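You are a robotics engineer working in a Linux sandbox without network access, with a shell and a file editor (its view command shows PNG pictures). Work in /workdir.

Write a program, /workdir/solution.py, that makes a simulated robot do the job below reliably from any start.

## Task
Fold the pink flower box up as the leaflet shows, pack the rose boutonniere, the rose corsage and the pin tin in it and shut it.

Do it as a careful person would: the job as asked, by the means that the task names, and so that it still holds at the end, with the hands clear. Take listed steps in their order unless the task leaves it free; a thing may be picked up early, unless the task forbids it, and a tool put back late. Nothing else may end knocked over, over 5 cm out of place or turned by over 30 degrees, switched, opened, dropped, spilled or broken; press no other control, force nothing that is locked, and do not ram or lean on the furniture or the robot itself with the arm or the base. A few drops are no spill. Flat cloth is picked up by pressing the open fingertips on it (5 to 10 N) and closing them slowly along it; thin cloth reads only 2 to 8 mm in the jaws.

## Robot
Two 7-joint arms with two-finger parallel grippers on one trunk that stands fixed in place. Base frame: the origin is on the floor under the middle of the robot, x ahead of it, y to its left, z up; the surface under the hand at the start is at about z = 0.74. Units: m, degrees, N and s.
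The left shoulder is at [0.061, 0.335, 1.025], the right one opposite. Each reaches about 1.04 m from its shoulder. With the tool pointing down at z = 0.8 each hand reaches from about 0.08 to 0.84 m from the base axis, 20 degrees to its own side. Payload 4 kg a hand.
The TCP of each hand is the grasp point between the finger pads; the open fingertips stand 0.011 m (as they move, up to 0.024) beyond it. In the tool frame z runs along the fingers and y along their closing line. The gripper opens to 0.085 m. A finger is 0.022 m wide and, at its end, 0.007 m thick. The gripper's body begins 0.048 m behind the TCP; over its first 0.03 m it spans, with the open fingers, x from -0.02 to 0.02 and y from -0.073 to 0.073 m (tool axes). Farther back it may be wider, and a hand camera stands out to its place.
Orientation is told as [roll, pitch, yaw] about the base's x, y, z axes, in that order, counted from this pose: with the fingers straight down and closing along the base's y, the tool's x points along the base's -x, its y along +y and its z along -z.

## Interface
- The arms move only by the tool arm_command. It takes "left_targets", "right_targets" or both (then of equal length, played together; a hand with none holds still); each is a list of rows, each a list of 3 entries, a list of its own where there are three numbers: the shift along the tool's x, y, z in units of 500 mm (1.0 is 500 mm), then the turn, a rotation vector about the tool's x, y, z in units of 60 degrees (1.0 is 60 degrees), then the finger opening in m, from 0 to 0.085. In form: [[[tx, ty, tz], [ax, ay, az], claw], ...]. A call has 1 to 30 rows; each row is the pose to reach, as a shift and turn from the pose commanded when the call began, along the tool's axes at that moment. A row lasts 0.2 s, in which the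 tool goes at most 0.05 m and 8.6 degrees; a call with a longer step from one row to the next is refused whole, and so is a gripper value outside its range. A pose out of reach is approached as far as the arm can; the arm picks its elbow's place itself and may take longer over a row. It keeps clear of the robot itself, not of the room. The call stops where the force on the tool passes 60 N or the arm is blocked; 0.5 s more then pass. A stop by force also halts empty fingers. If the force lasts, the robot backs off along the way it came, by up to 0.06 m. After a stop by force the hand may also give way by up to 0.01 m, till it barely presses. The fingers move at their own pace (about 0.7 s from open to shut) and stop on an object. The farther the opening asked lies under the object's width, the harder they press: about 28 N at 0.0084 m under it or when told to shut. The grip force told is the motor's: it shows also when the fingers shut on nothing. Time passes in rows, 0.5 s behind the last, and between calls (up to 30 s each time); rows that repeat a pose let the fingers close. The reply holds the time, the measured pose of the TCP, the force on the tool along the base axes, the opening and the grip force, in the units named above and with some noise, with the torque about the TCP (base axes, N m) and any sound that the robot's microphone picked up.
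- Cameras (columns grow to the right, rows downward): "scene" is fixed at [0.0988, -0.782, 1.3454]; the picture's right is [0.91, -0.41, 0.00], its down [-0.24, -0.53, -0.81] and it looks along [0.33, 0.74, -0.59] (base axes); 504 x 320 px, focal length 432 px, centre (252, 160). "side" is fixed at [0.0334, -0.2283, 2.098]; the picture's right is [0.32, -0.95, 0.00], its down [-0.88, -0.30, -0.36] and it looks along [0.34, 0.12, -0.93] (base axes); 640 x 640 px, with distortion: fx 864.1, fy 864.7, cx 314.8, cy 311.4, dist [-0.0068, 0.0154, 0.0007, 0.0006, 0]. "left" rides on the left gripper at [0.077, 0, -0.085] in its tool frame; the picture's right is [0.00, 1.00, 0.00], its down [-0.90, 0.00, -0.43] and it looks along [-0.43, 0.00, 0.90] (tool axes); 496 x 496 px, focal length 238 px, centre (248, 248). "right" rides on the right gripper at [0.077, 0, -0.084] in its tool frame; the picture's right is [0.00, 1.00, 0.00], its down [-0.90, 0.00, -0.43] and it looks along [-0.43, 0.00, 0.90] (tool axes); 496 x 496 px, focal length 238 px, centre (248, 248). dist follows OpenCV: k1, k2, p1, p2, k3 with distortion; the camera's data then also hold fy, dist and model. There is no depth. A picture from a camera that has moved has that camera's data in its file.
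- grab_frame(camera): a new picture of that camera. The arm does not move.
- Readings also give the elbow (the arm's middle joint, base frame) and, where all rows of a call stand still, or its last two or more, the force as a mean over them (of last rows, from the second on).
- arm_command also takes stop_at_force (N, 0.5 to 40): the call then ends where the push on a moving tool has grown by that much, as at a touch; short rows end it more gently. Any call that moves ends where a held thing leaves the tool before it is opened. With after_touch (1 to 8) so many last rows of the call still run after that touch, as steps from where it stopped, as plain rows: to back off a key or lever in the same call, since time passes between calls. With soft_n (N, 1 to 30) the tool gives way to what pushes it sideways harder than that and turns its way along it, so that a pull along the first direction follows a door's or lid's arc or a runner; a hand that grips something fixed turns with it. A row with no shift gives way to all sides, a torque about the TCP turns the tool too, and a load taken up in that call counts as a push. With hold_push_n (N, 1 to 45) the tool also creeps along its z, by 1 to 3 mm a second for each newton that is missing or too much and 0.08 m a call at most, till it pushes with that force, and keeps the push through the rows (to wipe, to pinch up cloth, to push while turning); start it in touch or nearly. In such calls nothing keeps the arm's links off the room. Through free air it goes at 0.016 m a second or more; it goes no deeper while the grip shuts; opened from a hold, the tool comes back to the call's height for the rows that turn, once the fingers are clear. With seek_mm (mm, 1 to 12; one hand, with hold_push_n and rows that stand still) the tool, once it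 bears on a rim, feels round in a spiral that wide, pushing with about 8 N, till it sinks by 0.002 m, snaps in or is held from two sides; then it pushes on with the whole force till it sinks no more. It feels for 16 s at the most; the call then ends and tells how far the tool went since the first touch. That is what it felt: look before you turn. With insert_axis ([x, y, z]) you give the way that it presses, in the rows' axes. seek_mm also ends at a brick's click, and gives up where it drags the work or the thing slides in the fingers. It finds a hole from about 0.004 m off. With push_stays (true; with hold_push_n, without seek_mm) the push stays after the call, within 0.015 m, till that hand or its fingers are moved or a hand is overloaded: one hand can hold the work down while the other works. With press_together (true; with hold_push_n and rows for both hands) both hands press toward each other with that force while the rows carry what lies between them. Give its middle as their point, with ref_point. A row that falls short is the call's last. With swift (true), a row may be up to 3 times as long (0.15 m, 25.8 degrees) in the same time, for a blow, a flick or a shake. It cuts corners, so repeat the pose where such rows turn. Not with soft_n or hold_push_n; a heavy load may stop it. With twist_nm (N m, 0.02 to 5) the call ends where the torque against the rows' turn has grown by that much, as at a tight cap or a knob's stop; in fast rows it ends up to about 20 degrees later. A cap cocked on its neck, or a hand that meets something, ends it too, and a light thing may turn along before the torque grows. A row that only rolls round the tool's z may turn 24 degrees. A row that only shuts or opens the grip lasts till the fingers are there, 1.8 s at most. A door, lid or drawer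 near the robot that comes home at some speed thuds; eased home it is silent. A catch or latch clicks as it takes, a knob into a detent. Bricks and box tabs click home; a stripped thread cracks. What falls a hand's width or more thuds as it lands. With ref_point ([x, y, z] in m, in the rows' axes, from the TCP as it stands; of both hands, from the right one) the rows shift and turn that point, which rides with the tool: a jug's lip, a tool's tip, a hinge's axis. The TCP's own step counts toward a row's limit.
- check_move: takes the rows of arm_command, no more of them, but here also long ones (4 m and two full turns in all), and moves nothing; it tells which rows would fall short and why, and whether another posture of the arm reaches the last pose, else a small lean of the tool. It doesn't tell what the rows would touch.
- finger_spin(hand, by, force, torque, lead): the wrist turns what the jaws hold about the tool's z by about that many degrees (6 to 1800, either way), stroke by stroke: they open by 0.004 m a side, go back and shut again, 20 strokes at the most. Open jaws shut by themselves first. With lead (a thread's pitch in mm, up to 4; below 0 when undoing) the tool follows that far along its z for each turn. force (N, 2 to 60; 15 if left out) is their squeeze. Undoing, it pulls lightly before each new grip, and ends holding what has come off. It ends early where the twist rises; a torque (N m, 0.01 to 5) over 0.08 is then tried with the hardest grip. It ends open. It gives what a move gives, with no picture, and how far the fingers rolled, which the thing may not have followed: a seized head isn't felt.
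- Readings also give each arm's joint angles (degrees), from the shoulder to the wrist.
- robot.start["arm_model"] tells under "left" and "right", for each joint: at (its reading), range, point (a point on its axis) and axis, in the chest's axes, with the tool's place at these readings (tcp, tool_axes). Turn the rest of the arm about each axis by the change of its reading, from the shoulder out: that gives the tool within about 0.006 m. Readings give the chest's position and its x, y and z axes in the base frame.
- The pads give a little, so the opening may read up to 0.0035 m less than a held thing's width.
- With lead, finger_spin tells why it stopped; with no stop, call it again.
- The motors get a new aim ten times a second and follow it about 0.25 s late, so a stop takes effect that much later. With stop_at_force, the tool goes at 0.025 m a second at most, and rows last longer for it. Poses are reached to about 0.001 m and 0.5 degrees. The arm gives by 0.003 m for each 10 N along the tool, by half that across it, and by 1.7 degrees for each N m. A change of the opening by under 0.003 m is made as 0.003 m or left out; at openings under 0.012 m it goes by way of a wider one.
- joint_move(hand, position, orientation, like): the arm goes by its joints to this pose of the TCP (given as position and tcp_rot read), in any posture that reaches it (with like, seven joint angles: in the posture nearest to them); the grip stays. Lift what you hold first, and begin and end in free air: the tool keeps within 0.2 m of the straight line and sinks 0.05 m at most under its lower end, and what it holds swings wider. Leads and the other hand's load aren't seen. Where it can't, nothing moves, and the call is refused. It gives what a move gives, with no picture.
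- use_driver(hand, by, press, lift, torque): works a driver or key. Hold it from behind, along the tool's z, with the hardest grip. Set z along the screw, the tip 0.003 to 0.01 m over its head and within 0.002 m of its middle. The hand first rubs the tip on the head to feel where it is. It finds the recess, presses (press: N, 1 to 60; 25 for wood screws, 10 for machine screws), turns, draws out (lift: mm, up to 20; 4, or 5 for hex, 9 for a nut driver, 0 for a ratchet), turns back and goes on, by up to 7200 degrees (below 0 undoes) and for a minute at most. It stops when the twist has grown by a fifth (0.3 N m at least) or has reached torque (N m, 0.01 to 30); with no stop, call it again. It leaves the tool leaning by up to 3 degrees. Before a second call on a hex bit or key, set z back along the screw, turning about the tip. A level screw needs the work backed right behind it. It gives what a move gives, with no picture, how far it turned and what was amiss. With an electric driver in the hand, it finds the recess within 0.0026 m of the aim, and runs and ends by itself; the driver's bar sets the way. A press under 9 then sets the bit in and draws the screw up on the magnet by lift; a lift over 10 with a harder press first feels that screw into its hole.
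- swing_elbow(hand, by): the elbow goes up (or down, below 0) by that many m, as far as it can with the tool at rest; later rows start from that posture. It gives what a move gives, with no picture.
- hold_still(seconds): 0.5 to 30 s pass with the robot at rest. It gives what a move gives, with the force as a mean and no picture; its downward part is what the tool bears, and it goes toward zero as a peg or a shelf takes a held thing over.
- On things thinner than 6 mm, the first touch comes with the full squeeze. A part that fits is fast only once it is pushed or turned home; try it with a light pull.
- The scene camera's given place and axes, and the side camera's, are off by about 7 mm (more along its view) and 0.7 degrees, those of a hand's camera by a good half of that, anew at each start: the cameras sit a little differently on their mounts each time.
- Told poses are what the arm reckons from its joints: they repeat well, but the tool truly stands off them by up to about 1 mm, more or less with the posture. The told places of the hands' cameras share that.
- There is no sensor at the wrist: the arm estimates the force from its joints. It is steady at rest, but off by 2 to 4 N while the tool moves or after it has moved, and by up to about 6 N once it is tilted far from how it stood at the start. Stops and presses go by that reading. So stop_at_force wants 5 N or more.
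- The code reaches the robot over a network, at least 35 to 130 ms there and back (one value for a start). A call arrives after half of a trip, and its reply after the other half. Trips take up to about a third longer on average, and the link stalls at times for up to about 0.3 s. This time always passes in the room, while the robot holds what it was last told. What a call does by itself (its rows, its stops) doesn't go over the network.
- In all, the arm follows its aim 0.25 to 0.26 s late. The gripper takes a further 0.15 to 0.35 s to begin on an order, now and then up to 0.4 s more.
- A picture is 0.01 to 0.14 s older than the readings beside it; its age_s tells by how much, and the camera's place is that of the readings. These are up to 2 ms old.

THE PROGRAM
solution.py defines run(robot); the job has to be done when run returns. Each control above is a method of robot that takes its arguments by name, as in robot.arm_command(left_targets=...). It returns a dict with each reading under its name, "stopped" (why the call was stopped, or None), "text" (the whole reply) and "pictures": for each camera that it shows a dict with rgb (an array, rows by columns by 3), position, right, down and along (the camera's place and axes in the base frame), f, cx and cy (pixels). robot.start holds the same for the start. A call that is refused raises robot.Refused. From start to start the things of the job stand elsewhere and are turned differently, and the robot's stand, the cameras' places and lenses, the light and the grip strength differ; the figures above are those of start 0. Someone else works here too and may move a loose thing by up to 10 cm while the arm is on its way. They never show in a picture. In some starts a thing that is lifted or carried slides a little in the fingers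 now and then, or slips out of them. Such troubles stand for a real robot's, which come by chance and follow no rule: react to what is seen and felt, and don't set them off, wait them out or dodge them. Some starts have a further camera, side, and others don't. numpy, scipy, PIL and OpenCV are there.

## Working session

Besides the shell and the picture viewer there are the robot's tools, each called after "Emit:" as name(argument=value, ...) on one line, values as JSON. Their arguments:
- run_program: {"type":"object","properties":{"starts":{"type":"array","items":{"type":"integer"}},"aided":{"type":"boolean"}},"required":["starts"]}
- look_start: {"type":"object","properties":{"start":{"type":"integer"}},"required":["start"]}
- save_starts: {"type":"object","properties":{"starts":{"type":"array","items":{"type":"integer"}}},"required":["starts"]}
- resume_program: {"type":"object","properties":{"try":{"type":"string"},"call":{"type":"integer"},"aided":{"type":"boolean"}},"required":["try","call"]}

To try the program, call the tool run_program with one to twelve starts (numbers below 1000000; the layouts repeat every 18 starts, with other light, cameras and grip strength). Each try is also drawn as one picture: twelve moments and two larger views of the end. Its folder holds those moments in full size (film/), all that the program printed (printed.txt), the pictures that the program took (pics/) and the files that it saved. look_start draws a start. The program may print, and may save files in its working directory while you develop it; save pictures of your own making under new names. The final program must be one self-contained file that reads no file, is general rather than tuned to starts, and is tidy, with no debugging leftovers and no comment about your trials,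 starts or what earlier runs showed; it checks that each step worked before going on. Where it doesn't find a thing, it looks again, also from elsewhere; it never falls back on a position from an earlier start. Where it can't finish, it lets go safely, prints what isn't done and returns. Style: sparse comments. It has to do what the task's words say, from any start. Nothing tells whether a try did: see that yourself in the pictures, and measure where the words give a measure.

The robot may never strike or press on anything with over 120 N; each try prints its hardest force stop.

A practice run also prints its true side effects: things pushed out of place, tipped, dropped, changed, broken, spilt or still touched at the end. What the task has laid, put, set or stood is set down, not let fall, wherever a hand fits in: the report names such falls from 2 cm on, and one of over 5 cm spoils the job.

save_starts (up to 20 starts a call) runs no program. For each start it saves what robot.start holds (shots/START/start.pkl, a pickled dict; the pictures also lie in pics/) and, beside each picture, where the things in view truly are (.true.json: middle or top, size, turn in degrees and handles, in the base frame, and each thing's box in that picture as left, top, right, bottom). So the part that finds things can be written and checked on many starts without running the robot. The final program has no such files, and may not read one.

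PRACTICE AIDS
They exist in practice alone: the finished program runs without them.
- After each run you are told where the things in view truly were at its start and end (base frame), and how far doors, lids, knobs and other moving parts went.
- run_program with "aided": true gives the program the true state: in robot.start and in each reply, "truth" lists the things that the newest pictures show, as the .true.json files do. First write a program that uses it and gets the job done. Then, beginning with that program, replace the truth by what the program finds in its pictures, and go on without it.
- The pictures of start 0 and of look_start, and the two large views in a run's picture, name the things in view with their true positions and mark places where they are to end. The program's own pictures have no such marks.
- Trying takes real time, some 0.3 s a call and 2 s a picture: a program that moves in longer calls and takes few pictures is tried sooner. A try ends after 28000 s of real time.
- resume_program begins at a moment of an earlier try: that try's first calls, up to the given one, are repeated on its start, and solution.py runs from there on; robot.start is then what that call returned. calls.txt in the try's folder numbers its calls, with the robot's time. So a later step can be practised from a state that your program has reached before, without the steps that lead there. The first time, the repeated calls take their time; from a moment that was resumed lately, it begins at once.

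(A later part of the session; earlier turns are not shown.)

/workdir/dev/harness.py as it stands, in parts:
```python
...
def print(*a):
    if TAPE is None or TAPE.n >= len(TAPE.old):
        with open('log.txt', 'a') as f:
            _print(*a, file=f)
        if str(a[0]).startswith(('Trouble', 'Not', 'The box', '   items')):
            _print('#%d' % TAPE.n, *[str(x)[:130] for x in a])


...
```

View /workdir/pics/final_trays.png

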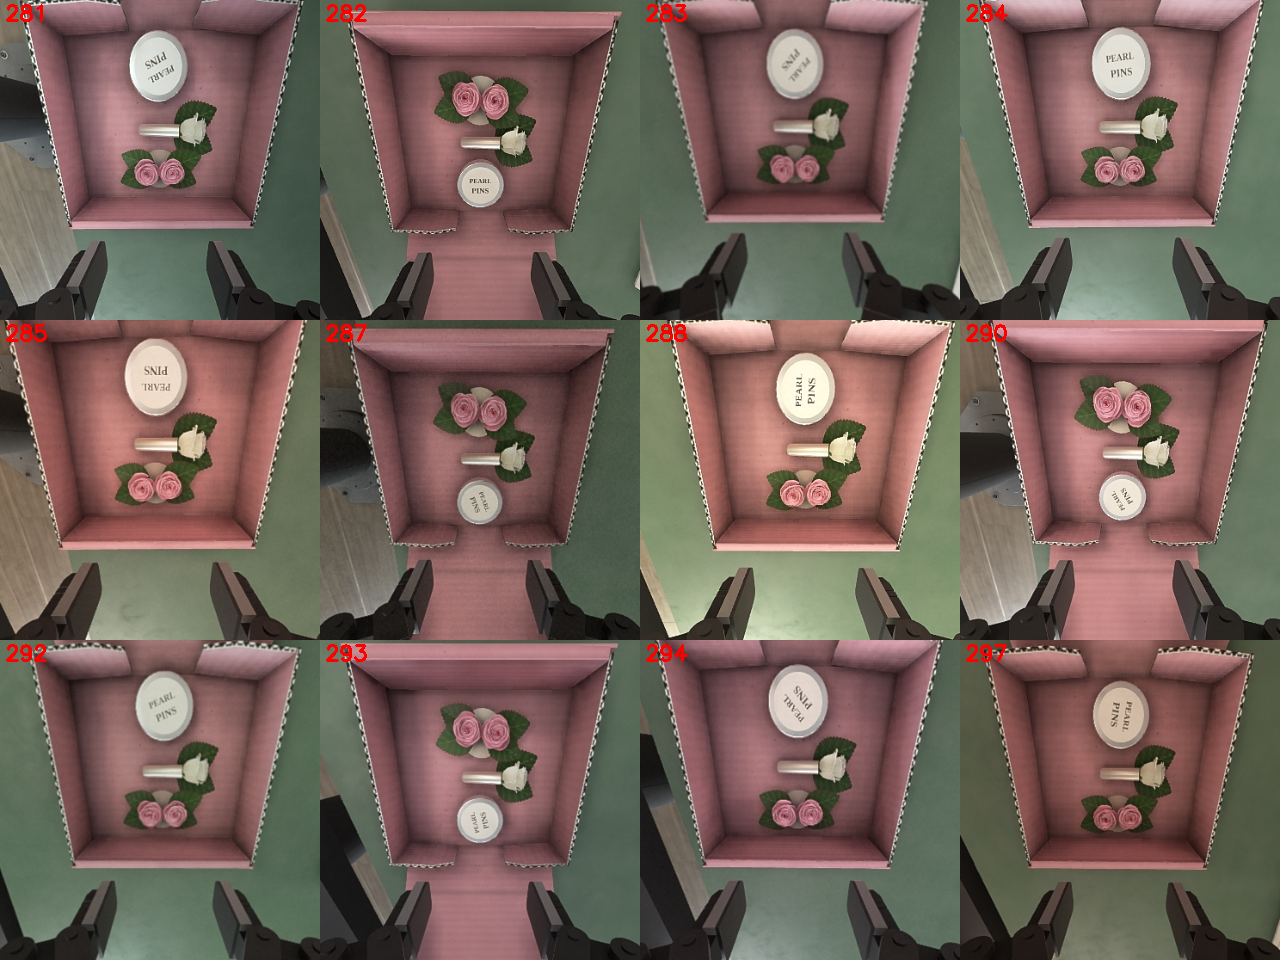

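View /workdir/pics/final_297.png

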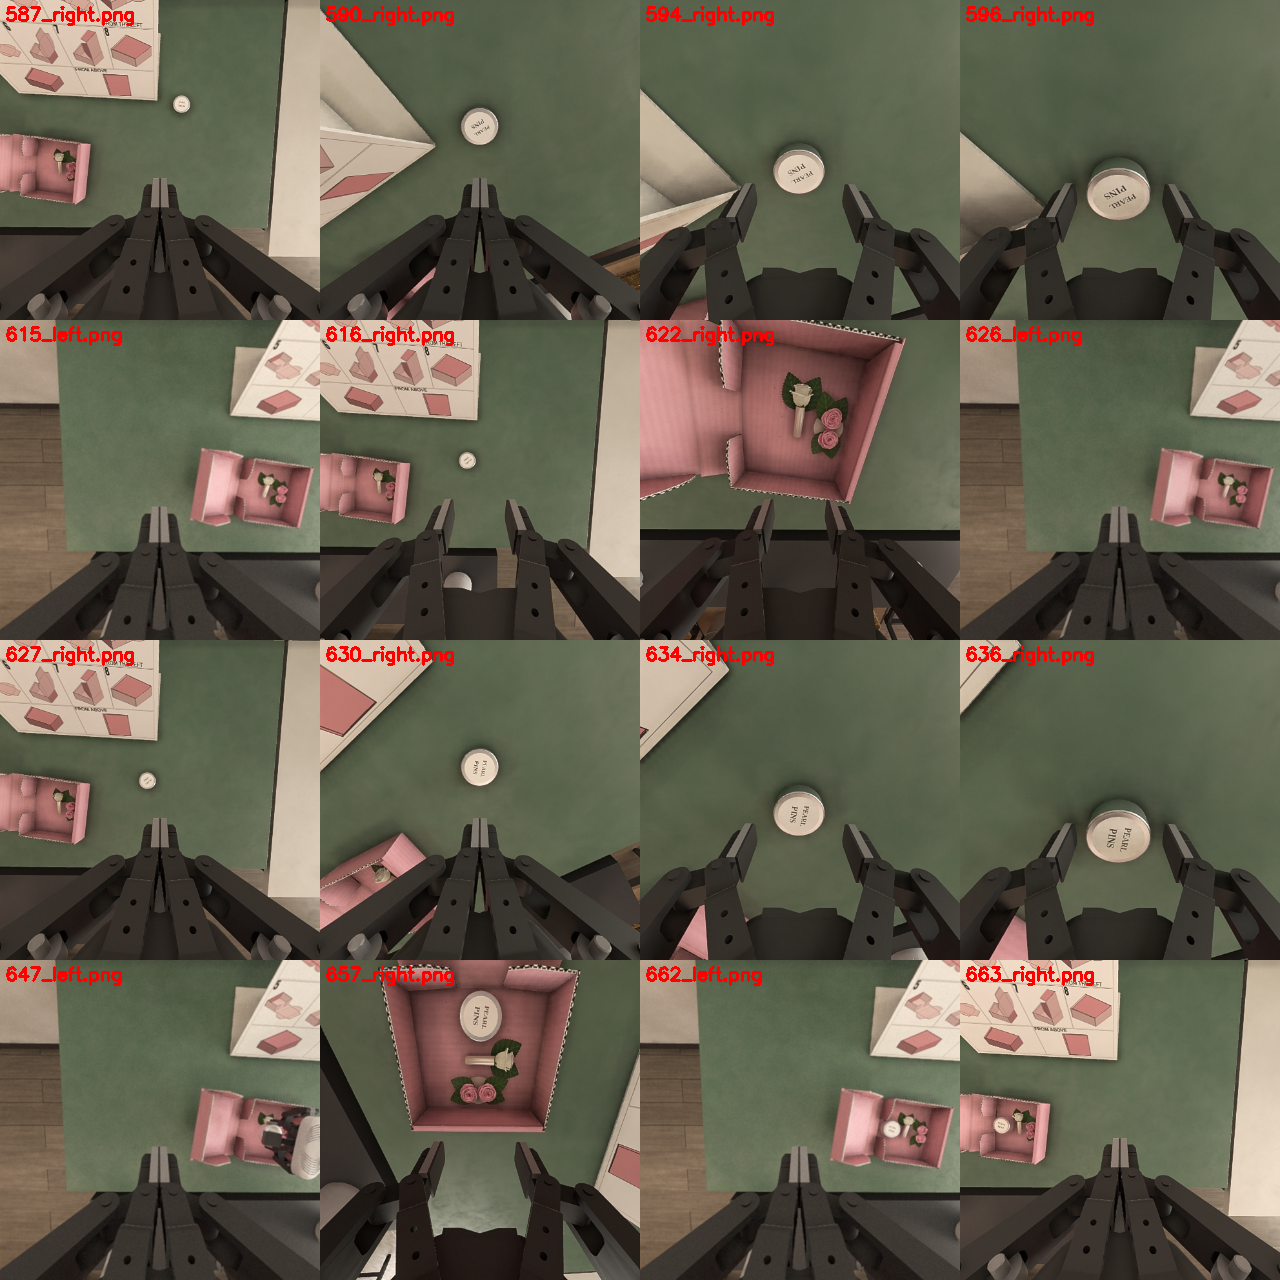

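```bash
cd /workdir && ls runs/003_start0/ runs/003_start0/pics | head -30; python3 - <<'E'
import glob,os,cv2,numpy as np,json
d='runs/091_start284'
ps=sorted(glob.glob(d+'/pics/*.png'),key=lambda p:int(os.path.basename(p).split('_')[0]))
print([os.path.basename(p) for p in ps[:40]])
E
grep -n "grab_frame" runs/091_start284/calls.txt | head -30; grep -n "def confirm" -A22 solution.py
```

```text
runs/003_start0/:
calls.txt
film
film.png
leaf0.png
leaf1.png
leaf2.png
leaf3.png
pics
printed.txt
solution.py

runs/003_start0/pics:
000_left.json
000_left.png
000_right.json
000_right.png
000_scene.json
000_scene.png
000_side.json
000_side.png
003_left.json
003_left.png
006_left.json
006_left.png
008_left.json
008_left.png
010_left.json
010_left.png
['000_scene.png', '000_left.png', '000_right.png', '000_side.png', '009_left.png', '010_right.png', '014_left.png', '015_right.png', '017_left.png', '021_right.png', '027_left.png', '028_right.png', '033_left.png', '034_right.png', '049_left.png', '050_right.png', '057_left.png', '058_right.png', '067_right.png', '090_right.png', '094_right.png', '116_right.png', '119_right.png', '129_left.png', '130_right.png', '135_left.png', '136_right.png', '143_right.png', '163_right.png', '166_right.png', '177_right.png', '180_right.png', '189_right.png', '192_right.png', '199_left.png', '200_right.png', '205_left.png', '213_left.png', '216_left.png', '224_left.png']
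7:7 24.1 s grab_frame
8:8 24.2 s grab_frame
11:11 27.3 s grab_frame
12:12 27.4 s grab_frame
14:14 30.7 s grab_frame
17:17 36.9 s grab_frame
21:21 47.1 s grab_frame
22:22 47.2 s grab_frame
26:26 55.1 s grab_frame
27:27 55.2 s grab_frame
39:39 77.5 s grab_frame
40:40 77.6 s grab_frame
45:45 84.0 s grab_frame
46:46 84.1 s grab_frame
53:53 95.3 s grab_frame
71:71 133.3 s grab_frame
74:74 135.9 s grab_frame
92:92 176.5 s grab_frame
95:95 179.3 s grab_frame
103:103 195.3 s grab_frame
104:104 195.3 s grab_frame
108:108 204.1 s grab_frame
109:109 204.2 s grab_frame
115:115 214.3 s grab_frame
132:132 252.9 s grab_frame
135:135 255.8 s grab_frame
145:145 279.2 s grab_frame
148:148 281.2 s grab_frame
155:155 300.2 s grab_frame
158:158 302.3 s grab_frame
828:    def confirm(self, hand, folded, slack):
829-        """Looks whether the creases have stayed at these angles rather than the slack ones."""
830-        angles = {**self.angles, **folded}
831-        self.rise(hand, 90)
832-        self.rise(hand, 200)
833-        counts = self.look(hand).shows_out(self.box, angles, slack)
834-        self.ready(hand)
835-        card, seen = counts + self.look(hand).shows_out(self.box, angles, slack)
836-        if card >= 0.4 * seen:
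837-            raise Trouble("the card hasn't stayed as it was folded")
838-        self.angles = angles
839-
840-    def find_box(self):
841-        """Looks for the box all over the table, as it was last seen or as the work in hand would leave it."""
842-        near, headings = (self.box.origin, self.box.heading + np.arange(-36, 37, 6)) if self.box else ((0.5, 0, TABLE), range(0, 360, 6))
843-        for lookout in LOOKOUTS:
844-            views = self.survey(lookout)
845-            states = [self.angles] + ([{**self.angles, **self.coming}] if self.coming else [])
846-            box, angles, found = max((self.fit(views, search_box(views, near, a, headings), a) for a in states), key=lambda fit: fit[2])
847-            if found > 0.5:
848-                self.box, self.angles = box, angles
849-                return views
850-        raise Trouble("the box isn't to be seen")
```

```bash
cd /workdir && python3 - <<'E'
import cv2,numpy as np
d='runs/091_start284/pics/'
n=['090_right.png','094_right.png','116_right.png','119_right.png','129_left.png','130_right.png','163_right.png','166_right.png']
t=[]
for p in n:
    im=cv2.resize(cv2.imread(d+p),(380,380)); cv2.putText(im,p,(5,20),0,0.6,(0,0,255),2); t.append(im)
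cv2.imwrite('pics/final_284.png',np.vstack([np.hstack(t[:4]),np.hstack(t[4:])]))
for i in range(4): print(cv2.imread('runs/003_start0/leaf%d.png'%i).shape)
t=[cv2.resize(cv2.imread('runs/003_start0/leaf%d.png'%i),(700,700)) for i in range(4)]
cv2.imwrite('pics/final_leaf.png',np.vstack([np.hstack(t[:2]),np.hstack(t[2:])]))
E
```

```text
(496, 496, 3)
(496, 496, 3)
(496, 496, 3)
(496, 496, 3)
```

View /workdir/pics/final_284.png

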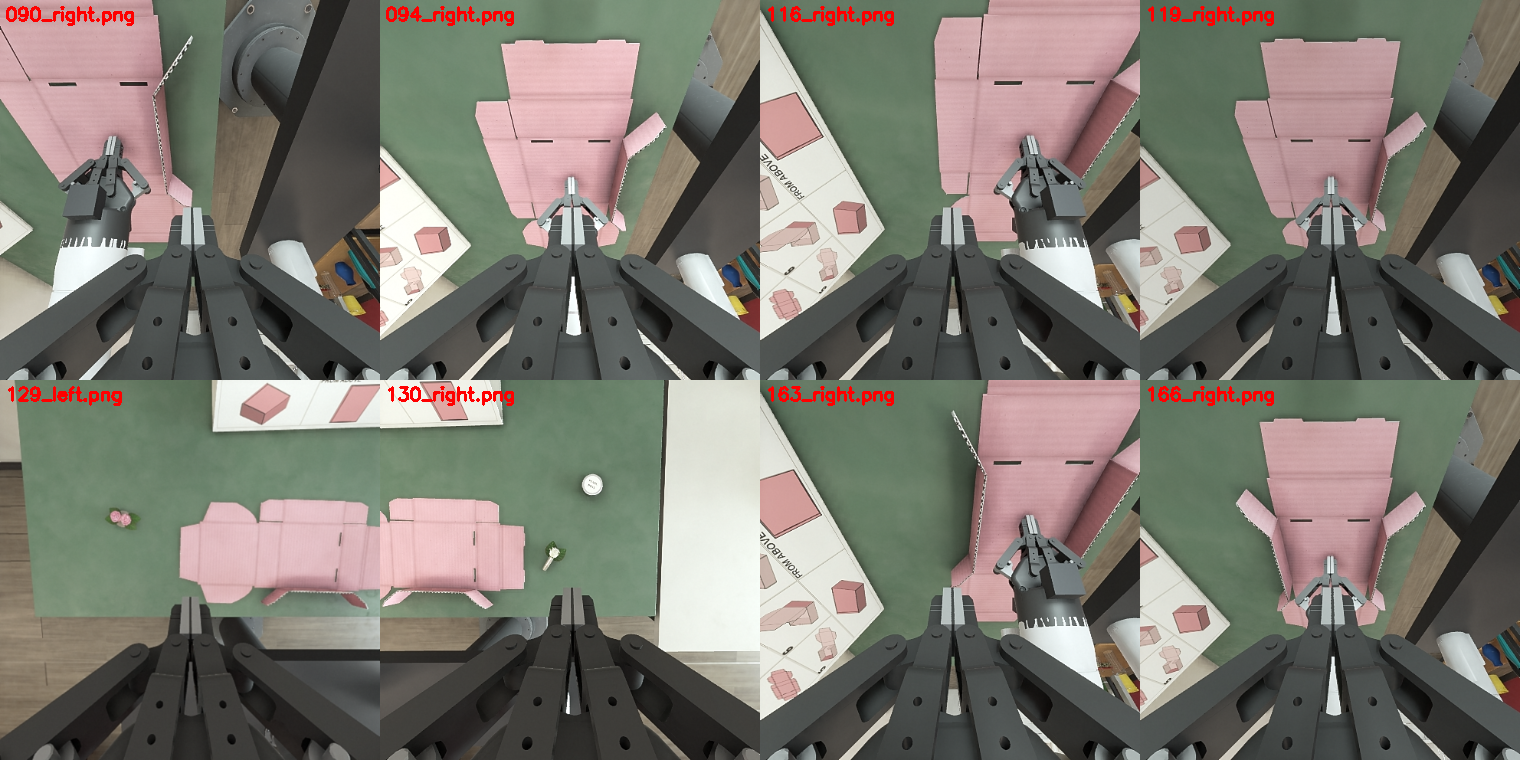

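View /workdir/pics/final_leaf.png

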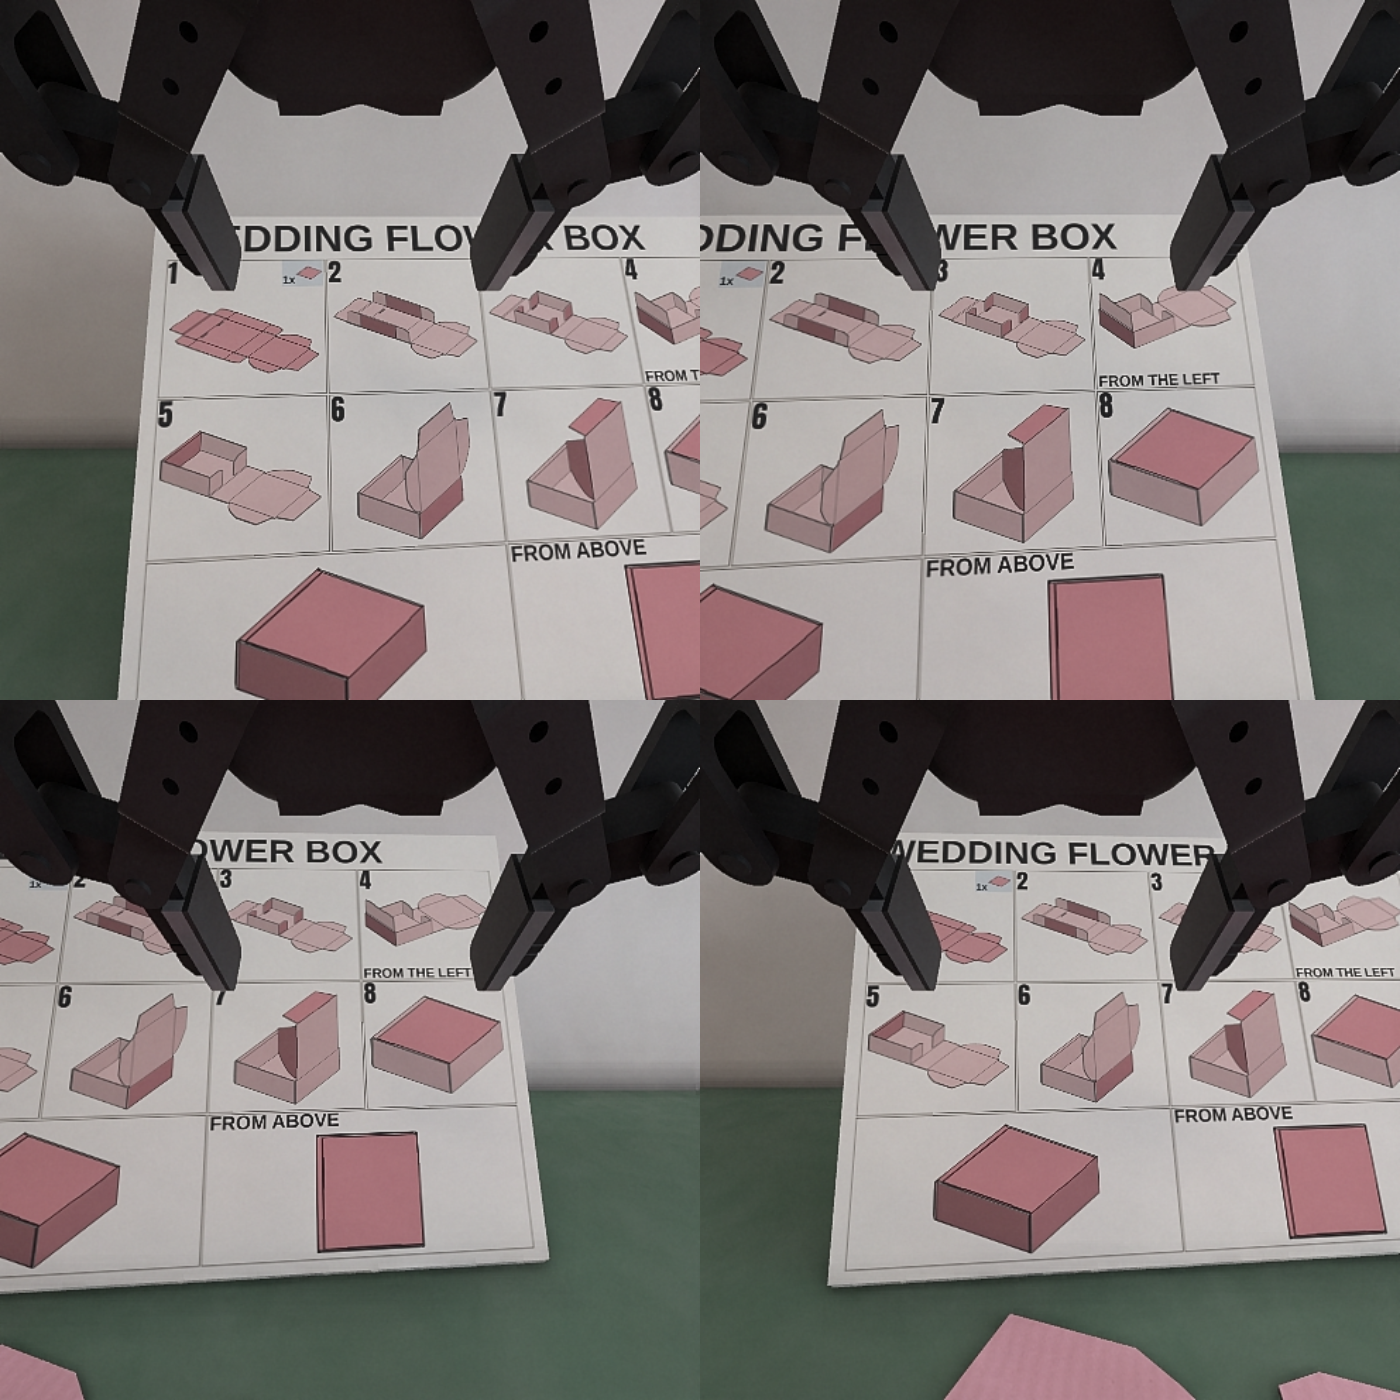

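Emit:
run_program(starts=[5401,5403,5407,5408,5410,5416,7205,7209,7211,7213,7214,7217])

```text
start 5401: the program ran to its end; ended at 1009 s after 593 calls; force stops 0; side effects: none; picture: runs/092_start5401/film.png
truly, at the start (base frame, m): pink flower box middle [0.556, 0.029, 0.741], turned -14.0 degrees; rose boutonniere middle [0.534, -0.244, 0.753], turned -16.0 degrees; pink flower box inside top [0.557, 0.031, 0.743], turned -14.0 degrees; rose corsage middle [0.67, 0.513, 0.755], turned -107.0 degrees; pin tin middle [0.437, -0.273, 0.75], turned -149.0 degrees; pink flower box inner wall middle [0.514, -0.141, 0.741], turned to -0.0 degrees (shut 90.0, open 0.0); pink flower box wall top middle [0.521, -0.11, 0.741], turned to -0.0 degrees (shut 90.0, open 0.0); pink flower box left lid wing middle [0.509, 0.268, 0.741], turned to 0.0 degrees (shut 90.0, open 0.0); pink flower box left back ear middle [0.471, 0.162, 0.741], turned to 0.0 degrees (shut 90.0, open 0.0); pink flower box front wall middle [0.529, -0.078, 0.741], turned to -0.0 degrees (shut 90.0, open 0.0); pink flower box lid middle [0.609, 0.239, 0.741], turned to 0.0 degrees (shut 90.0, open 0.0); pink flower box back wall middle [0.583, 0.137, 0.741], turned to -0.0 degrees (shut 90.0, open 0.0); pink flower box right front ear middle [0.642, -0.103, 0.741], turned to -0.0 degrees (shut 90.0, open 0.0); pink flower box left front ear middle [0.418, -0.047, 0.741], turned to -0.0 degrees (shut 90.0, open 0.0); pink flower box lid flap middle [0.634, 0.337, 0.741], turned to 0.0 degrees (shut 90.0, open 0.0); pink flower box left side middle [0.444, 0.058, 0.741], turned to -0.0 degrees (shut 90.0, open 0.0)
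truly, at the end (base frame, m): pink flower box middle [0.466, -0.002, 0.741], turned -1.0 degrees; rose boutonniere middle [0.483, 0.0, 0.756], turned -1.0 degrees; pink flower box inside top [0.466, 0.0, 0.743], turned -1.0 degrees; rose corsage middle [0.465, -0.04, 0.758], turned -179.0 degrees; pin tin middle [0.467, 0.048, 0.753], turned -29.0 degrees; pink flower box wall top middle [0.465, -0.08, 0.8], turned to 81.3 degrees (shut 90.0, open 0.0); pink flower box front wall middle [0.465, -0.084, 0.771], turned to 89.6 degrees (shut 90.0, open 0.0); pink flower box left front ear middle [0.407, -0.079, 0.771], turned to 89.6 degrees (shut 90.0, open 0.0); pink flower box lid flap middle [0.465, -0.072, 0.776], turned to 88.0 degrees (shut 90.0, open 0.0); pink flower box inner wall middle [0.465, -0.076, 0.772], turned to 97.9 degrees (shut 90.0, open 0.0); pink flower box left back ear middle [0.41, 0.078, 0.771], turned to 89.5 degrees (shut 90.0, open 0.0); pink flower box back wall middle [0.468, 0.081, 0.771], turned to 87.8 degrees (shut 90.0, open 0.0); pink flower box right front ear middle [0.522, -0.081, 0.771], turned to 89.6 degrees (shut 90.0, open 0.0); pink flower box right back ear middle [0.525, 0.076, 0.771], turned to 89.5 degrees (shut 90.0, open 0.0)
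truly, parts that move: pink flower box inner wall turns from 90 (shut) to 0 (open) degrees: -0 at the start, -0 to 109.3 on the way, 97.9 at the end; pink flower box wall top turns from 90 (shut) to 0 (open) degrees: -0 at the start, -0 to 97.9 on the way, 81.3 at the end; pink flower box left lid wing turns from 90 (shut) to 0 (open) degrees: 0 at the start, 0 to 156.6 on the way, 92.2 at the end; pink flower box left back ear turns from 90 (shut) to 0 (open) degrees: 0 at the start, -73.2 to 146.9 on the way, 89.5 at the end; pink flower box front wall turns from 90 (shut) to 0 (open) degrees: -0 at the start, -0 to 90.4 on the way, 89.6 at the end; pink flower box lid turns from 90 (shut) to 0 (open) degrees: 0 at the start, -0.2 to 91.8 on the way, 91.8 at the end; pink flower box back wall turns from 90 (shut) to 0 (open) degrees: -0 at the start, -0 to 90.4 on the way, 87.8 at the end; pink flower box right front ear turns from 90 (shut) to 0 (open) degrees: -0 at the start, -63.8 to 142.8 on the way, 89.6 at the end
The box is folded, packed and shut.

start 5403: the program ran to its end; ended at 977 s after 589 calls; force stops 0; side effects: none; picture: runs/092_start5403/film.png
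truly, at the start (base frame, m): pink flower box middle [0.612, -0.086, 0.741], turned 3.0 degrees; rose boutonniere middle [0.614, -0.346, 0.753], turned 2.0 degrees; pink flower box inside top [0.612, -0.085, 0.743], turned 3.0 degrees; rose corsage middle [0.555, 0.342, 0.755], turned -42.0 degrees; pin tin middle [0.463, -0.372, 0.75], turned -98.0 degrees; pink flower box inner wall middle [0.622, -0.261, 0.741], turned to -0.0 degrees (shut 90.0, open 0.0); pink flower box left front ear middle [0.503, -0.2, 0.741], turned to -0.0 degrees (shut 90.0, open 0.0); pink flower box wall top middle [0.62, -0.229, 0.741], turned to -0.0 degrees (shut 90.0, open 0.0); pink flower box front wall middle [0.618, -0.197, 0.741], turned to -0.0 degrees (shut 90.0, open 0.0); pink flower box left back ear middle [0.491, 0.015, 0.741], turned to 0.0 degrees (shut 90.0, open 0.0); pink flower box left lid wing middle [0.496, 0.127, 0.741], turned to 0.0 degrees (shut 90.0, open 0.0); pink flower box back wall middle [0.606, 0.024, 0.741], turned to -0.0 degrees (shut 90.0, open 0.0); pink flower box lid middle [0.6, 0.13, 0.741], turned to 0.0 degrees (shut 90.0, open 0.0); pink flower box left side middle [0.497, -0.093, 0.741], turned to -0.0 degrees (shut 90.0, open 0.0); pink flower box lid flap middle [0.595, 0.23, 0.741], turned to 0.0 degrees (shut 90.0, open 0.0); pink flower box right lid wing middle [0.704, 0.139, 0.741], turned to 0.0 degrees (shut 90.0, open 0.0)
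truly, at the end (base frame, m): pink flower box middle [0.452, -0.065, 0.741], turned -2.0 degrees; rose boutonniere middle [0.468, -0.065, 0.756], turned -2.0 degrees; pink flower box inside top [0.452, -0.064, 0.743], turned -2.0 degrees; rose corsage middle [0.45, -0.105, 0.758], turned -178.0 degrees; pin tin middle [0.453, -0.018, 0.753], turned 23.0 degrees; pink flower box wall top middle [0.449, -0.144, 0.8], turned to 81.6 degrees (shut 90.0, open 0.0); pink flower box front wall middle [0.449, -0.147, 0.771], turned to 89.6 degrees (shut 90.0, open 0.0); pink flower box lid flap middle [0.449, -0.136, 0.776], turned to 88.0 degrees (shut 90.0, open 0.0); pink flower box left front ear middle [0.392, -0.142, 0.771], turned to 89.6 degrees (shut 90.0, open 0.0); pink flower box inner wall middle [0.449, -0.14, 0.772], turned to 97.6 degrees (shut 90.0, open 0.0); pink flower box back wall middle [0.454, 0.017, 0.771], turned to 87.8 degrees (shut 90.0, open 0.0); pink flower box left back ear middle [0.397, 0.015, 0.771], turned to 89.5 degrees (shut 90.0, open 0.0); pink flower box right front ear middle [0.507, -0.146, 0.771], turned to 89.6 degrees (shut 90.0, open 0.0); pink flower box right back ear middle [0.512, 0.011, 0.771], turned to 89.5 degrees (shut 90.0, open 0.0)
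truly, parts that move: pink flower box inner wall turns from 90 (shut) to 0 (open) degrees: -0 at the start, -0 to 108.7 on the way, 97.6 at the end; pink flower box left front ear turns from 90 (shut) to 0 (open) degrees: -0 at the start, -73.4 to 144.4 on the way, 89.6 at the end; pink flower box wall top turns from 90 (shut) to 0 (open) degrees: -0 at the start, -0 to 97.9 on the way, 81.6 at the end; pink flower box front wall turns from 90 (shut) to 0 (open) degrees: -0 at the start, -0 to 90.4 on the way, 89.6 at the end; pink flower box left back ear turns from 90 (shut) to 0 (open) degrees: 0 at the start, -73.4 to 146.9 on the way, 89.5 at the end; pink flower box left lid wing turns from 90 (shut) to 0 (open) degrees: 0 at the start, 0 to 156.9 on the way, 92.3 at the end; pink flower box back wall turns from 90 (shut) to 0 (open) degrees: -0 at the start, -0 to 90.4 on the way, 87.8 at the end; pink flower box lid turns from 90 (shut) to 0 (open) degrees: 0 at the start, -0.4 to 91.8 on the way, 91.8 at the end
The box is folded, packed and shut.

start 5407: the program ran to its end; ended at 1003 s after 607 calls; force stops 0; side effects: none; picture: runs/092_start5407/film.png
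truly, at the start (base frame, m): pink flower box middle [0.395, -0.09, 0.741], turned -32.0 degrees; rose boutonniere middle [0.52, -0.277, 0.753], turned -27.0 degrees; pink flower box inside top [0.396, -0.089, 0.743], turned -32.0 degrees; rose corsage middle [0.495, 0.359, 0.755], turned 99.0 degrees; pin tin middle [0.37, -0.368, 0.75], turned -1.0 degrees; pink flower box left lid wing middle [0.423, 0.151, 0.741], turned to 0.0 degrees (shut 90.0, open 0.0); pink flower box lid middle [0.509, 0.093, 0.741], turned to 0.0 degrees (shut 90.0, open 0.0); pink flower box back wall middle [0.453, 0.004, 0.741], turned to -0.0 degrees (shut 90.0, open 0.0); pink flower box left back ear middle [0.354, 0.062, 0.741], turned to 0.0 degrees (shut 90.0, open 0.0); pink flower box lid flap middle [0.563, 0.178, 0.741], turned to 0.0 degrees (shut 90.0, open 0.0); pink flower box right front ear middle [0.435, -0.243, 0.741], turned to -0.0 degrees (shut 90.0, open 0.0); pink flower box right lid wing middle [0.6, 0.04, 0.741], turned to 0.0 degrees (shut 90.0, open 0.0); pink flower box right back ear middle [0.55, -0.06, 0.741], turned to 0.0 degrees (shut 90.0, open 0.0); pink flower box left side middle [0.297, -0.029, 0.741], turned to -0.0 degrees (shut 90.0, open 0.0); pink flower box inner wall middle [0.302, -0.239, 0.741], turned to -0.0 degrees (shut 90.0, open 0.0); pink flower box wall top middle [0.319, -0.212, 0.741], turned to -0.0 degrees (shut 90.0, open 0.0)
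truly, at the end (base frame, m): pink flower box middle [0.431, -0.039, 0.741], turned 0.0 degrees; rose boutonniere middle [0.45, -0.037, 0.756], turned 0.0 degrees; pink flower box inside top [0.431, -0.037, 0.743], turned 0.0 degrees; rose corsage middle [0.429, -0.079, 0.758], turned 5.0 degrees; pin tin middle [0.429, 0.011, 0.753], turned 118.0 degrees; pink flower box wall top middle [0.431, -0.117, 0.8], turned to 81.0 degrees (shut 90.0, open 0.0); pink flower box front wall middle [0.431, -0.121, 0.771], turned to 89.6 degrees (shut 90.0, open 0.0); pink flower box lid flap middle [0.431, -0.109, 0.776], turned to 88.0 degrees (shut 90.0, open 0.0); pink flower box back wall middle [0.432, 0.044, 0.771], turned to 87.8 degrees (shut 90.0, open 0.0); pink flower box inner wall middle [0.431, -0.113, 0.772], turned to 98.2 degrees (shut 90.0, open 0.0); pink flower box left front ear middle [0.374, -0.117, 0.771], turned to 89.6 degrees (shut 90.0, open 0.0); pink flower box right front ear middle [0.488, -0.117, 0.771], turned to 89.6 degrees (shut 90.0, open 0.0); pink flower box left back ear middle [0.374, 0.04, 0.771], turned to 89.5 degrees (shut 90.0, open 0.0); pink flower box right back ear middle [0.489, 0.039, 0.771], turned to 89.5 degrees (shut 90.0, open 0.0); pink flower box lid middle [0.431, -0.032, 0.8], turned to 91.8 degrees (shut 90.0, open 0.0)
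truly, parts that move: pink flower box left lid wing turns from 90 (shut) to 0 (open) degrees: 0 at the start, 0 to 156.4 on the way, 91.9 at the end; pink flower box lid turns from 90 (shut) to 0 (open) degrees: 0 at the start, -0.3 to 91.8 on the way, 91.8 at the end; pink flower box back wall turns from 90 (shut) to 0 (open) degrees: -0 at the start, -0 to 90.4 on the way, 87.8 at the end; pink flower box left back ear turns from 90 (shut) to 0 (open) degrees: 0 at the start, -74.4 to 145.9 on the way, 89.5 at the end; pink flower box lid flap turns from 90 (shut) to 0 (open) degrees: 0 at the start, 0 to 118.1 on the way, 88 at the end; pink flower box right front ear turns from 90 (shut) to 0 (open) degrees: -0 at the start, -69.4 to 145.1 on the way, 89.6 at the end; pink flower box right lid wing turns from 90 (shut) to 0 (open) degrees: 0 at the start, 0 to 154.4 on the way, 90.8 at the end; pink flower box right back ear turns from 90 (shut) to 0 (open) degrees: 0 at the start, -69.4 to 143.2 on the way, 89.5 at the end
The box is folded, packed and shut.

start 5408: the program ran to its end; ended at 1046 s after 601 calls; force stops 0; side effects: none; picture: runs/092_start5408/film.png
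truly, at the start (base frame, m): pink flower box middle [0.411, -0.052, 0.741], turned 0.0 degrees; rose boutonniere middle [0.519, -0.305, 0.753], turned 22.0 degrees; pink flower box inside top [0.411, -0.05, 0.743], turned 0.0 degrees; rose corsage middle [0.341, 0.386, 0.755], turned -78.0 degrees; pin tin middle [0.298, -0.32, 0.75], turned -146.0 degrees; flower box leaflet middle [0.691, 0.012, 0.873], turned -81.0 degrees; pink flower box right back ear middle [0.526, 0.057, 0.741], turned to 0.0 degrees (shut 90.0, open 0.0); pink flower box right lid wing middle [0.514, 0.169, 0.741], turned to 0.0 degrees (shut 90.0, open 0.0); pink flower box back wall middle [0.41, 0.059, 0.741], turned to -0.0 degrees (shut 90.0, open 0.0); pink flower box lid middle [0.409, 0.165, 0.741], turned to 0.0 degrees (shut 90.0, open 0.0); pink flower box right side middle [0.527, -0.051, 0.741], turned to -0.0 degrees (shut 90.0, open 0.0); pink flower box inner wall middle [0.412, -0.227, 0.741], turned to -0.0 degrees (shut 90.0, open 0.0); pink flower box lid flap middle [0.409, 0.265, 0.741], turned to 0.0 degrees (shut 90.0, open 0.0); pink flower box right front ear middle [0.527, -0.158, 0.741], turned to -0.0 degrees (shut 90.0, open 0.0); pink flower box wall top middle [0.412, -0.195, 0.741], turned to -0.0 degrees (shut 90.0, open 0.0); pink flower box left lid wing middle [0.305, 0.167, 0.741], turned to 0.0 degrees (shut 90.0, open 0.0)
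truly, at the end (base frame, m): pink flower box middle [0.394, -0.039, 0.741], turned 4.0 degrees; rose boutonniere middle [0.412, -0.035, 0.756], turned 4.0 degrees; pink flower box inside top [0.394, -0.037, 0.743], turned 4.0 degrees; rose corsage middle [0.398, -0.076, 0.758], turned -173.0 degrees; pin tin middle [0.391, 0.013, 0.753], turned -24.0 degrees; pink flower box wall top middle [0.4, -0.117, 0.8], turned to 81.3 degrees (shut 90.0, open 0.0); pink flower box front wall middle [0.4, -0.12, 0.771], turned to 89.6 degrees (shut 90.0, open 0.0); pink flower box right back ear middle [0.446, 0.044, 0.771], turned to 89.5 degrees (shut 90.0, open 0.0); pink flower box back wall middle [0.388, 0.044, 0.771], turned to 87.8 degrees (shut 90.0, open 0.0); pink flower box lid flap middle [0.399, -0.109, 0.776], turned to 88.0 degrees (shut 90.0, open 0.0); pink flower box inner wall middle [0.4, -0.113, 0.772], turned to 97.9 degrees (shut 90.0, open 0.0); pink flower box right front ear middle [0.457, -0.112, 0.771], turned to 89.6 degrees (shut 90.0, open 0.0); pink flower box left front ear middle [0.343, -0.121, 0.771], turned to 89.6 degrees (shut 90.0, open 0.0); pink flower box left back ear middle [0.331, 0.036, 0.771], turned to 89.5 degrees (shut 90.0, open 0.0); pink flower box lid middle [0.394, -0.031, 0.8], turned to 91.8 degrees (shut 90.0, open 0.0)
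truly, parts that move: pink flower box right back ear turns from 90 (shut) to 0 (open) degrees: 0 at the start, -69.7 to 144.7 on the way, 89.5 at the end; pink flower box right lid wing turns from 90 (shut) to 0 (open) degrees: 0 at the start, 0 to 156.4 on the way, 91.9 at the end; pink flower box back wall turns from 90 (shut) to 0 (open) degrees: -0 at the start, -0 to 90.4 on the way, 87.8 at the end; pink flower box lid turns from 90 (shut) to 0 (open) degrees: 0 at the start, -0.4 to 91.8 on the way, 91.8 at the end; pink flower box right side turns from 90 (shut) to 0 (open) degrees: -0 at the start, -0 to 158.4 on the way, 89.4 at the end; pink flower box inner wall turns from 90 (shut) to 0 (open) degrees: -0 at the start, -0.6 to 109.8 on the way, 97.9 at the end; pink flower box lid flap turns from 90 (shut) to 0 (open) degrees: 0 at the start, 0 to 115.9 on the way, 88 at the end; pink flower box right front ear turns from 90 (shut) to 0 (open) degrees: -0 at the start, -69.7 to 144.4 on the way, 89.6 at the end
The box is folded, packed and shut.

start 5410: the program ran to its end; ended at 979 s after 592 calls; force stops 0; side effects: none; picture: runs/092_start5410/film.png
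truly, at the start (base frame, m): pink flower box middle [0.511, -0.169, 0.741], turned -22.0 degrees; rose boutonniere middle [0.711, -0.424, 0.753], turned 2.0 degrees; pink flower box inside top [0.512, -0.168, 0.743], turned -22.0 degrees; rose corsage middle [0.557, 0.231, 0.755], turned 80.0 degrees; pin tin middle [0.562, -0.546, 0.75], turned -27.0 degrees; pink flower box left back ear middle [0.443, -0.027, 0.741], turned to 0.0 degrees (shut 90.0, open 0.0); pink flower box left lid wing middle [0.494, 0.073, 0.741], turned to 0.0 degrees (shut 90.0, open 0.0); pink flower box left side middle [0.403, -0.127, 0.741], turned to -0.0 degrees (shut 90.0, open 0.0); pink flower box right front ear middle [0.579, -0.312, 0.741], turned to -0.0 degrees (shut 90.0, open 0.0); pink flower box back wall middle [0.552, -0.066, 0.741], turned to -0.0 degrees (shut 90.0, open 0.0); pink flower box inner wall middle [0.447, -0.332, 0.741], turned to -0.0 degrees (shut 90.0, open 0.0); pink flower box wall top middle [0.458, -0.302, 0.741], turned to -0.0 degrees (shut 90.0, open 0.0); pink flower box lid middle [0.59, 0.032, 0.741], turned to 0.0 degrees (shut 90.0, open 0.0); pink flower box left front ear middle [0.364, -0.227, 0.741], turned to -0.0 degrees (shut 90.0, open 0.0); pink flower box front wall middle [0.47, -0.272, 0.741], turned to -0.0 degrees (shut 90.0, open 0.0); pink flower box lid flap middle [0.627, 0.126, 0.741], turned to 0.0 degrees (shut 90.0, open 0.0)
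truly, at the end (base frame, m): pink flower box middle [0.474, -0.154, 0.741], turned 4.0 degrees; rose boutonniere middle [0.491, -0.152, 0.756], turned 4.0 degrees; pink flower box inside top [0.474, -0.152, 0.743], turned 4.0 degrees; rose corsage middle [0.475, -0.193, 0.758], turned 7.0 degrees; pin tin middle [0.47, -0.105, 0.753], turned 93.0 degrees; pink flower box wall top middle [0.479, -0.232, 0.8], turned to 82.2 degrees (shut 90.0, open 0.0); pink flower box left front ear middle [0.421, -0.235, 0.771], turned to 89.6 degrees (shut 90.0, open 0.0); pink flower box front wall middle [0.479, -0.235, 0.771], turned to 89.6 degrees (shut 90.0, open 0.0); pink flower box lid flap middle [0.478, -0.224, 0.776], turned to 88.0 degrees (shut 90.0, open 0.0); pink flower box inner wall middle [0.479, -0.228, 0.772], turned to 97.0 degrees (shut 90.0, open 0.0); pink flower box right front ear middle [0.536, -0.228, 0.771], turned to 89.6 degrees (shut 90.0, open 0.0); pink flower box lid middle [0.474, -0.147, 0.8], turned to 91.8 degrees (shut 90.0, open 0.0); pink flower box left lid wing middle [0.393, -0.155, 0.778], turned to 92.0 degrees (shut 90.0, open 0.0); pink flower box left side middle [0.387, -0.159, 0.771], turned to 89.3 degrees (shut 90.0, open 0.0); pink flower box right lid wing middle [0.555, -0.145, 0.778], turned to 90.8 degrees (shut 90.0, open 0.0)
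truly, parts that move: pink flower box left back ear turns from 90 (shut) to 0 (open) degrees: 0 at the start, -74.4 to 144.9 on the way, 89.5 at the end; pink flower box left lid wing turns from 90 (shut) to 0 (open) degrees: 0 at the start, 0 to 156.5 on the way, 92 at the end; pink flower box left side turns from 90 (shut) to 0 (open) degrees: -0 at the start, -0 to 159.9 on the way, 89.3 at the end; pink flower box right front ear turns from 90 (shut) to 0 (open) degrees: -0 at the start, -70.6 to 144.4 on the way, 89.6 at the end; pink flower box back wall turns from 90 (shut) to 0 (open) degrees: -0 at the start, -0 to 90.4 on the way, 87.8 at the end; pink flower box inner wall turns from 90 (shut) to 0 (open) degrees: -0 at the start, -0 to 109.3 on the way, 97 at the end; pink flower box wall top turns from 90 (shut) to 0 (open) degrees: -0 at the start, -0 to 98.2 on the way, 82.2 at the end; pink flower box lid turns from 90 (shut) to 0 (open) degrees: 0 at the start, -0.3 to 91.8 on the way, 91.8 at the end
The box is folded, packed and shut.

start 5416: the program ran to its end; ended at 1031 s after 592 calls; force stops 0; side effects: none; picture: runs/092_start5416/film.png
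truly, at the start (base frame, m): pink flower box middle [0.527, 0.233, 0.741], turned 153.0 degrees; rose boutonniere middle [0.594, -0.199, 0.753], turned 19.0 degrees; pink flower box inside top [0.527, 0.232, 0.743], turned 153.0 degrees; rose corsage middle [0.446, 0.52, 0.755], turned -28.0 degrees; pin tin middle [0.499, -0.212, 0.75], turned 31.0 degrees; pink flower box lid flap middle [0.384, -0.05, 0.741], turned to 0.0 degrees (shut 90.0, open 0.0); pink flower box right side middle [0.424, 0.286, 0.741], turned to -0.0 degrees (shut 90.0, open 0.0); pink flower box right front ear middle [0.473, 0.382, 0.741], turned to -0.0 degrees (shut 90.0, open 0.0); pink flower box left lid wing middle [0.521, -0.01, 0.741], turned to 0.0 degrees (shut 90.0, open 0.0); pink flower box front wall middle [0.577, 0.332, 0.741], turned to -0.0 degrees (shut 90.0, open 0.0); pink flower box lid middle [0.43, 0.04, 0.741], turned to 0.0 degrees (shut 90.0, open 0.0); pink flower box right back ear middle [0.376, 0.19, 0.741], turned to 0.0 degrees (shut 90.0, open 0.0); pink flower box wall top middle [0.592, 0.361, 0.741], turned to -0.0 degrees (shut 90.0, open 0.0); pink flower box back wall middle [0.477, 0.135, 0.741], turned to -0.0 degrees (shut 90.0, open 0.0); pink flower box inner wall middle [0.606, 0.39, 0.741], turned to -0.0 degrees (shut 90.0, open 0.0); pink flower box right lid wing middle [0.335, 0.085, 0.741], turned to 0.0 degrees (shut 90.0, open 0.0)
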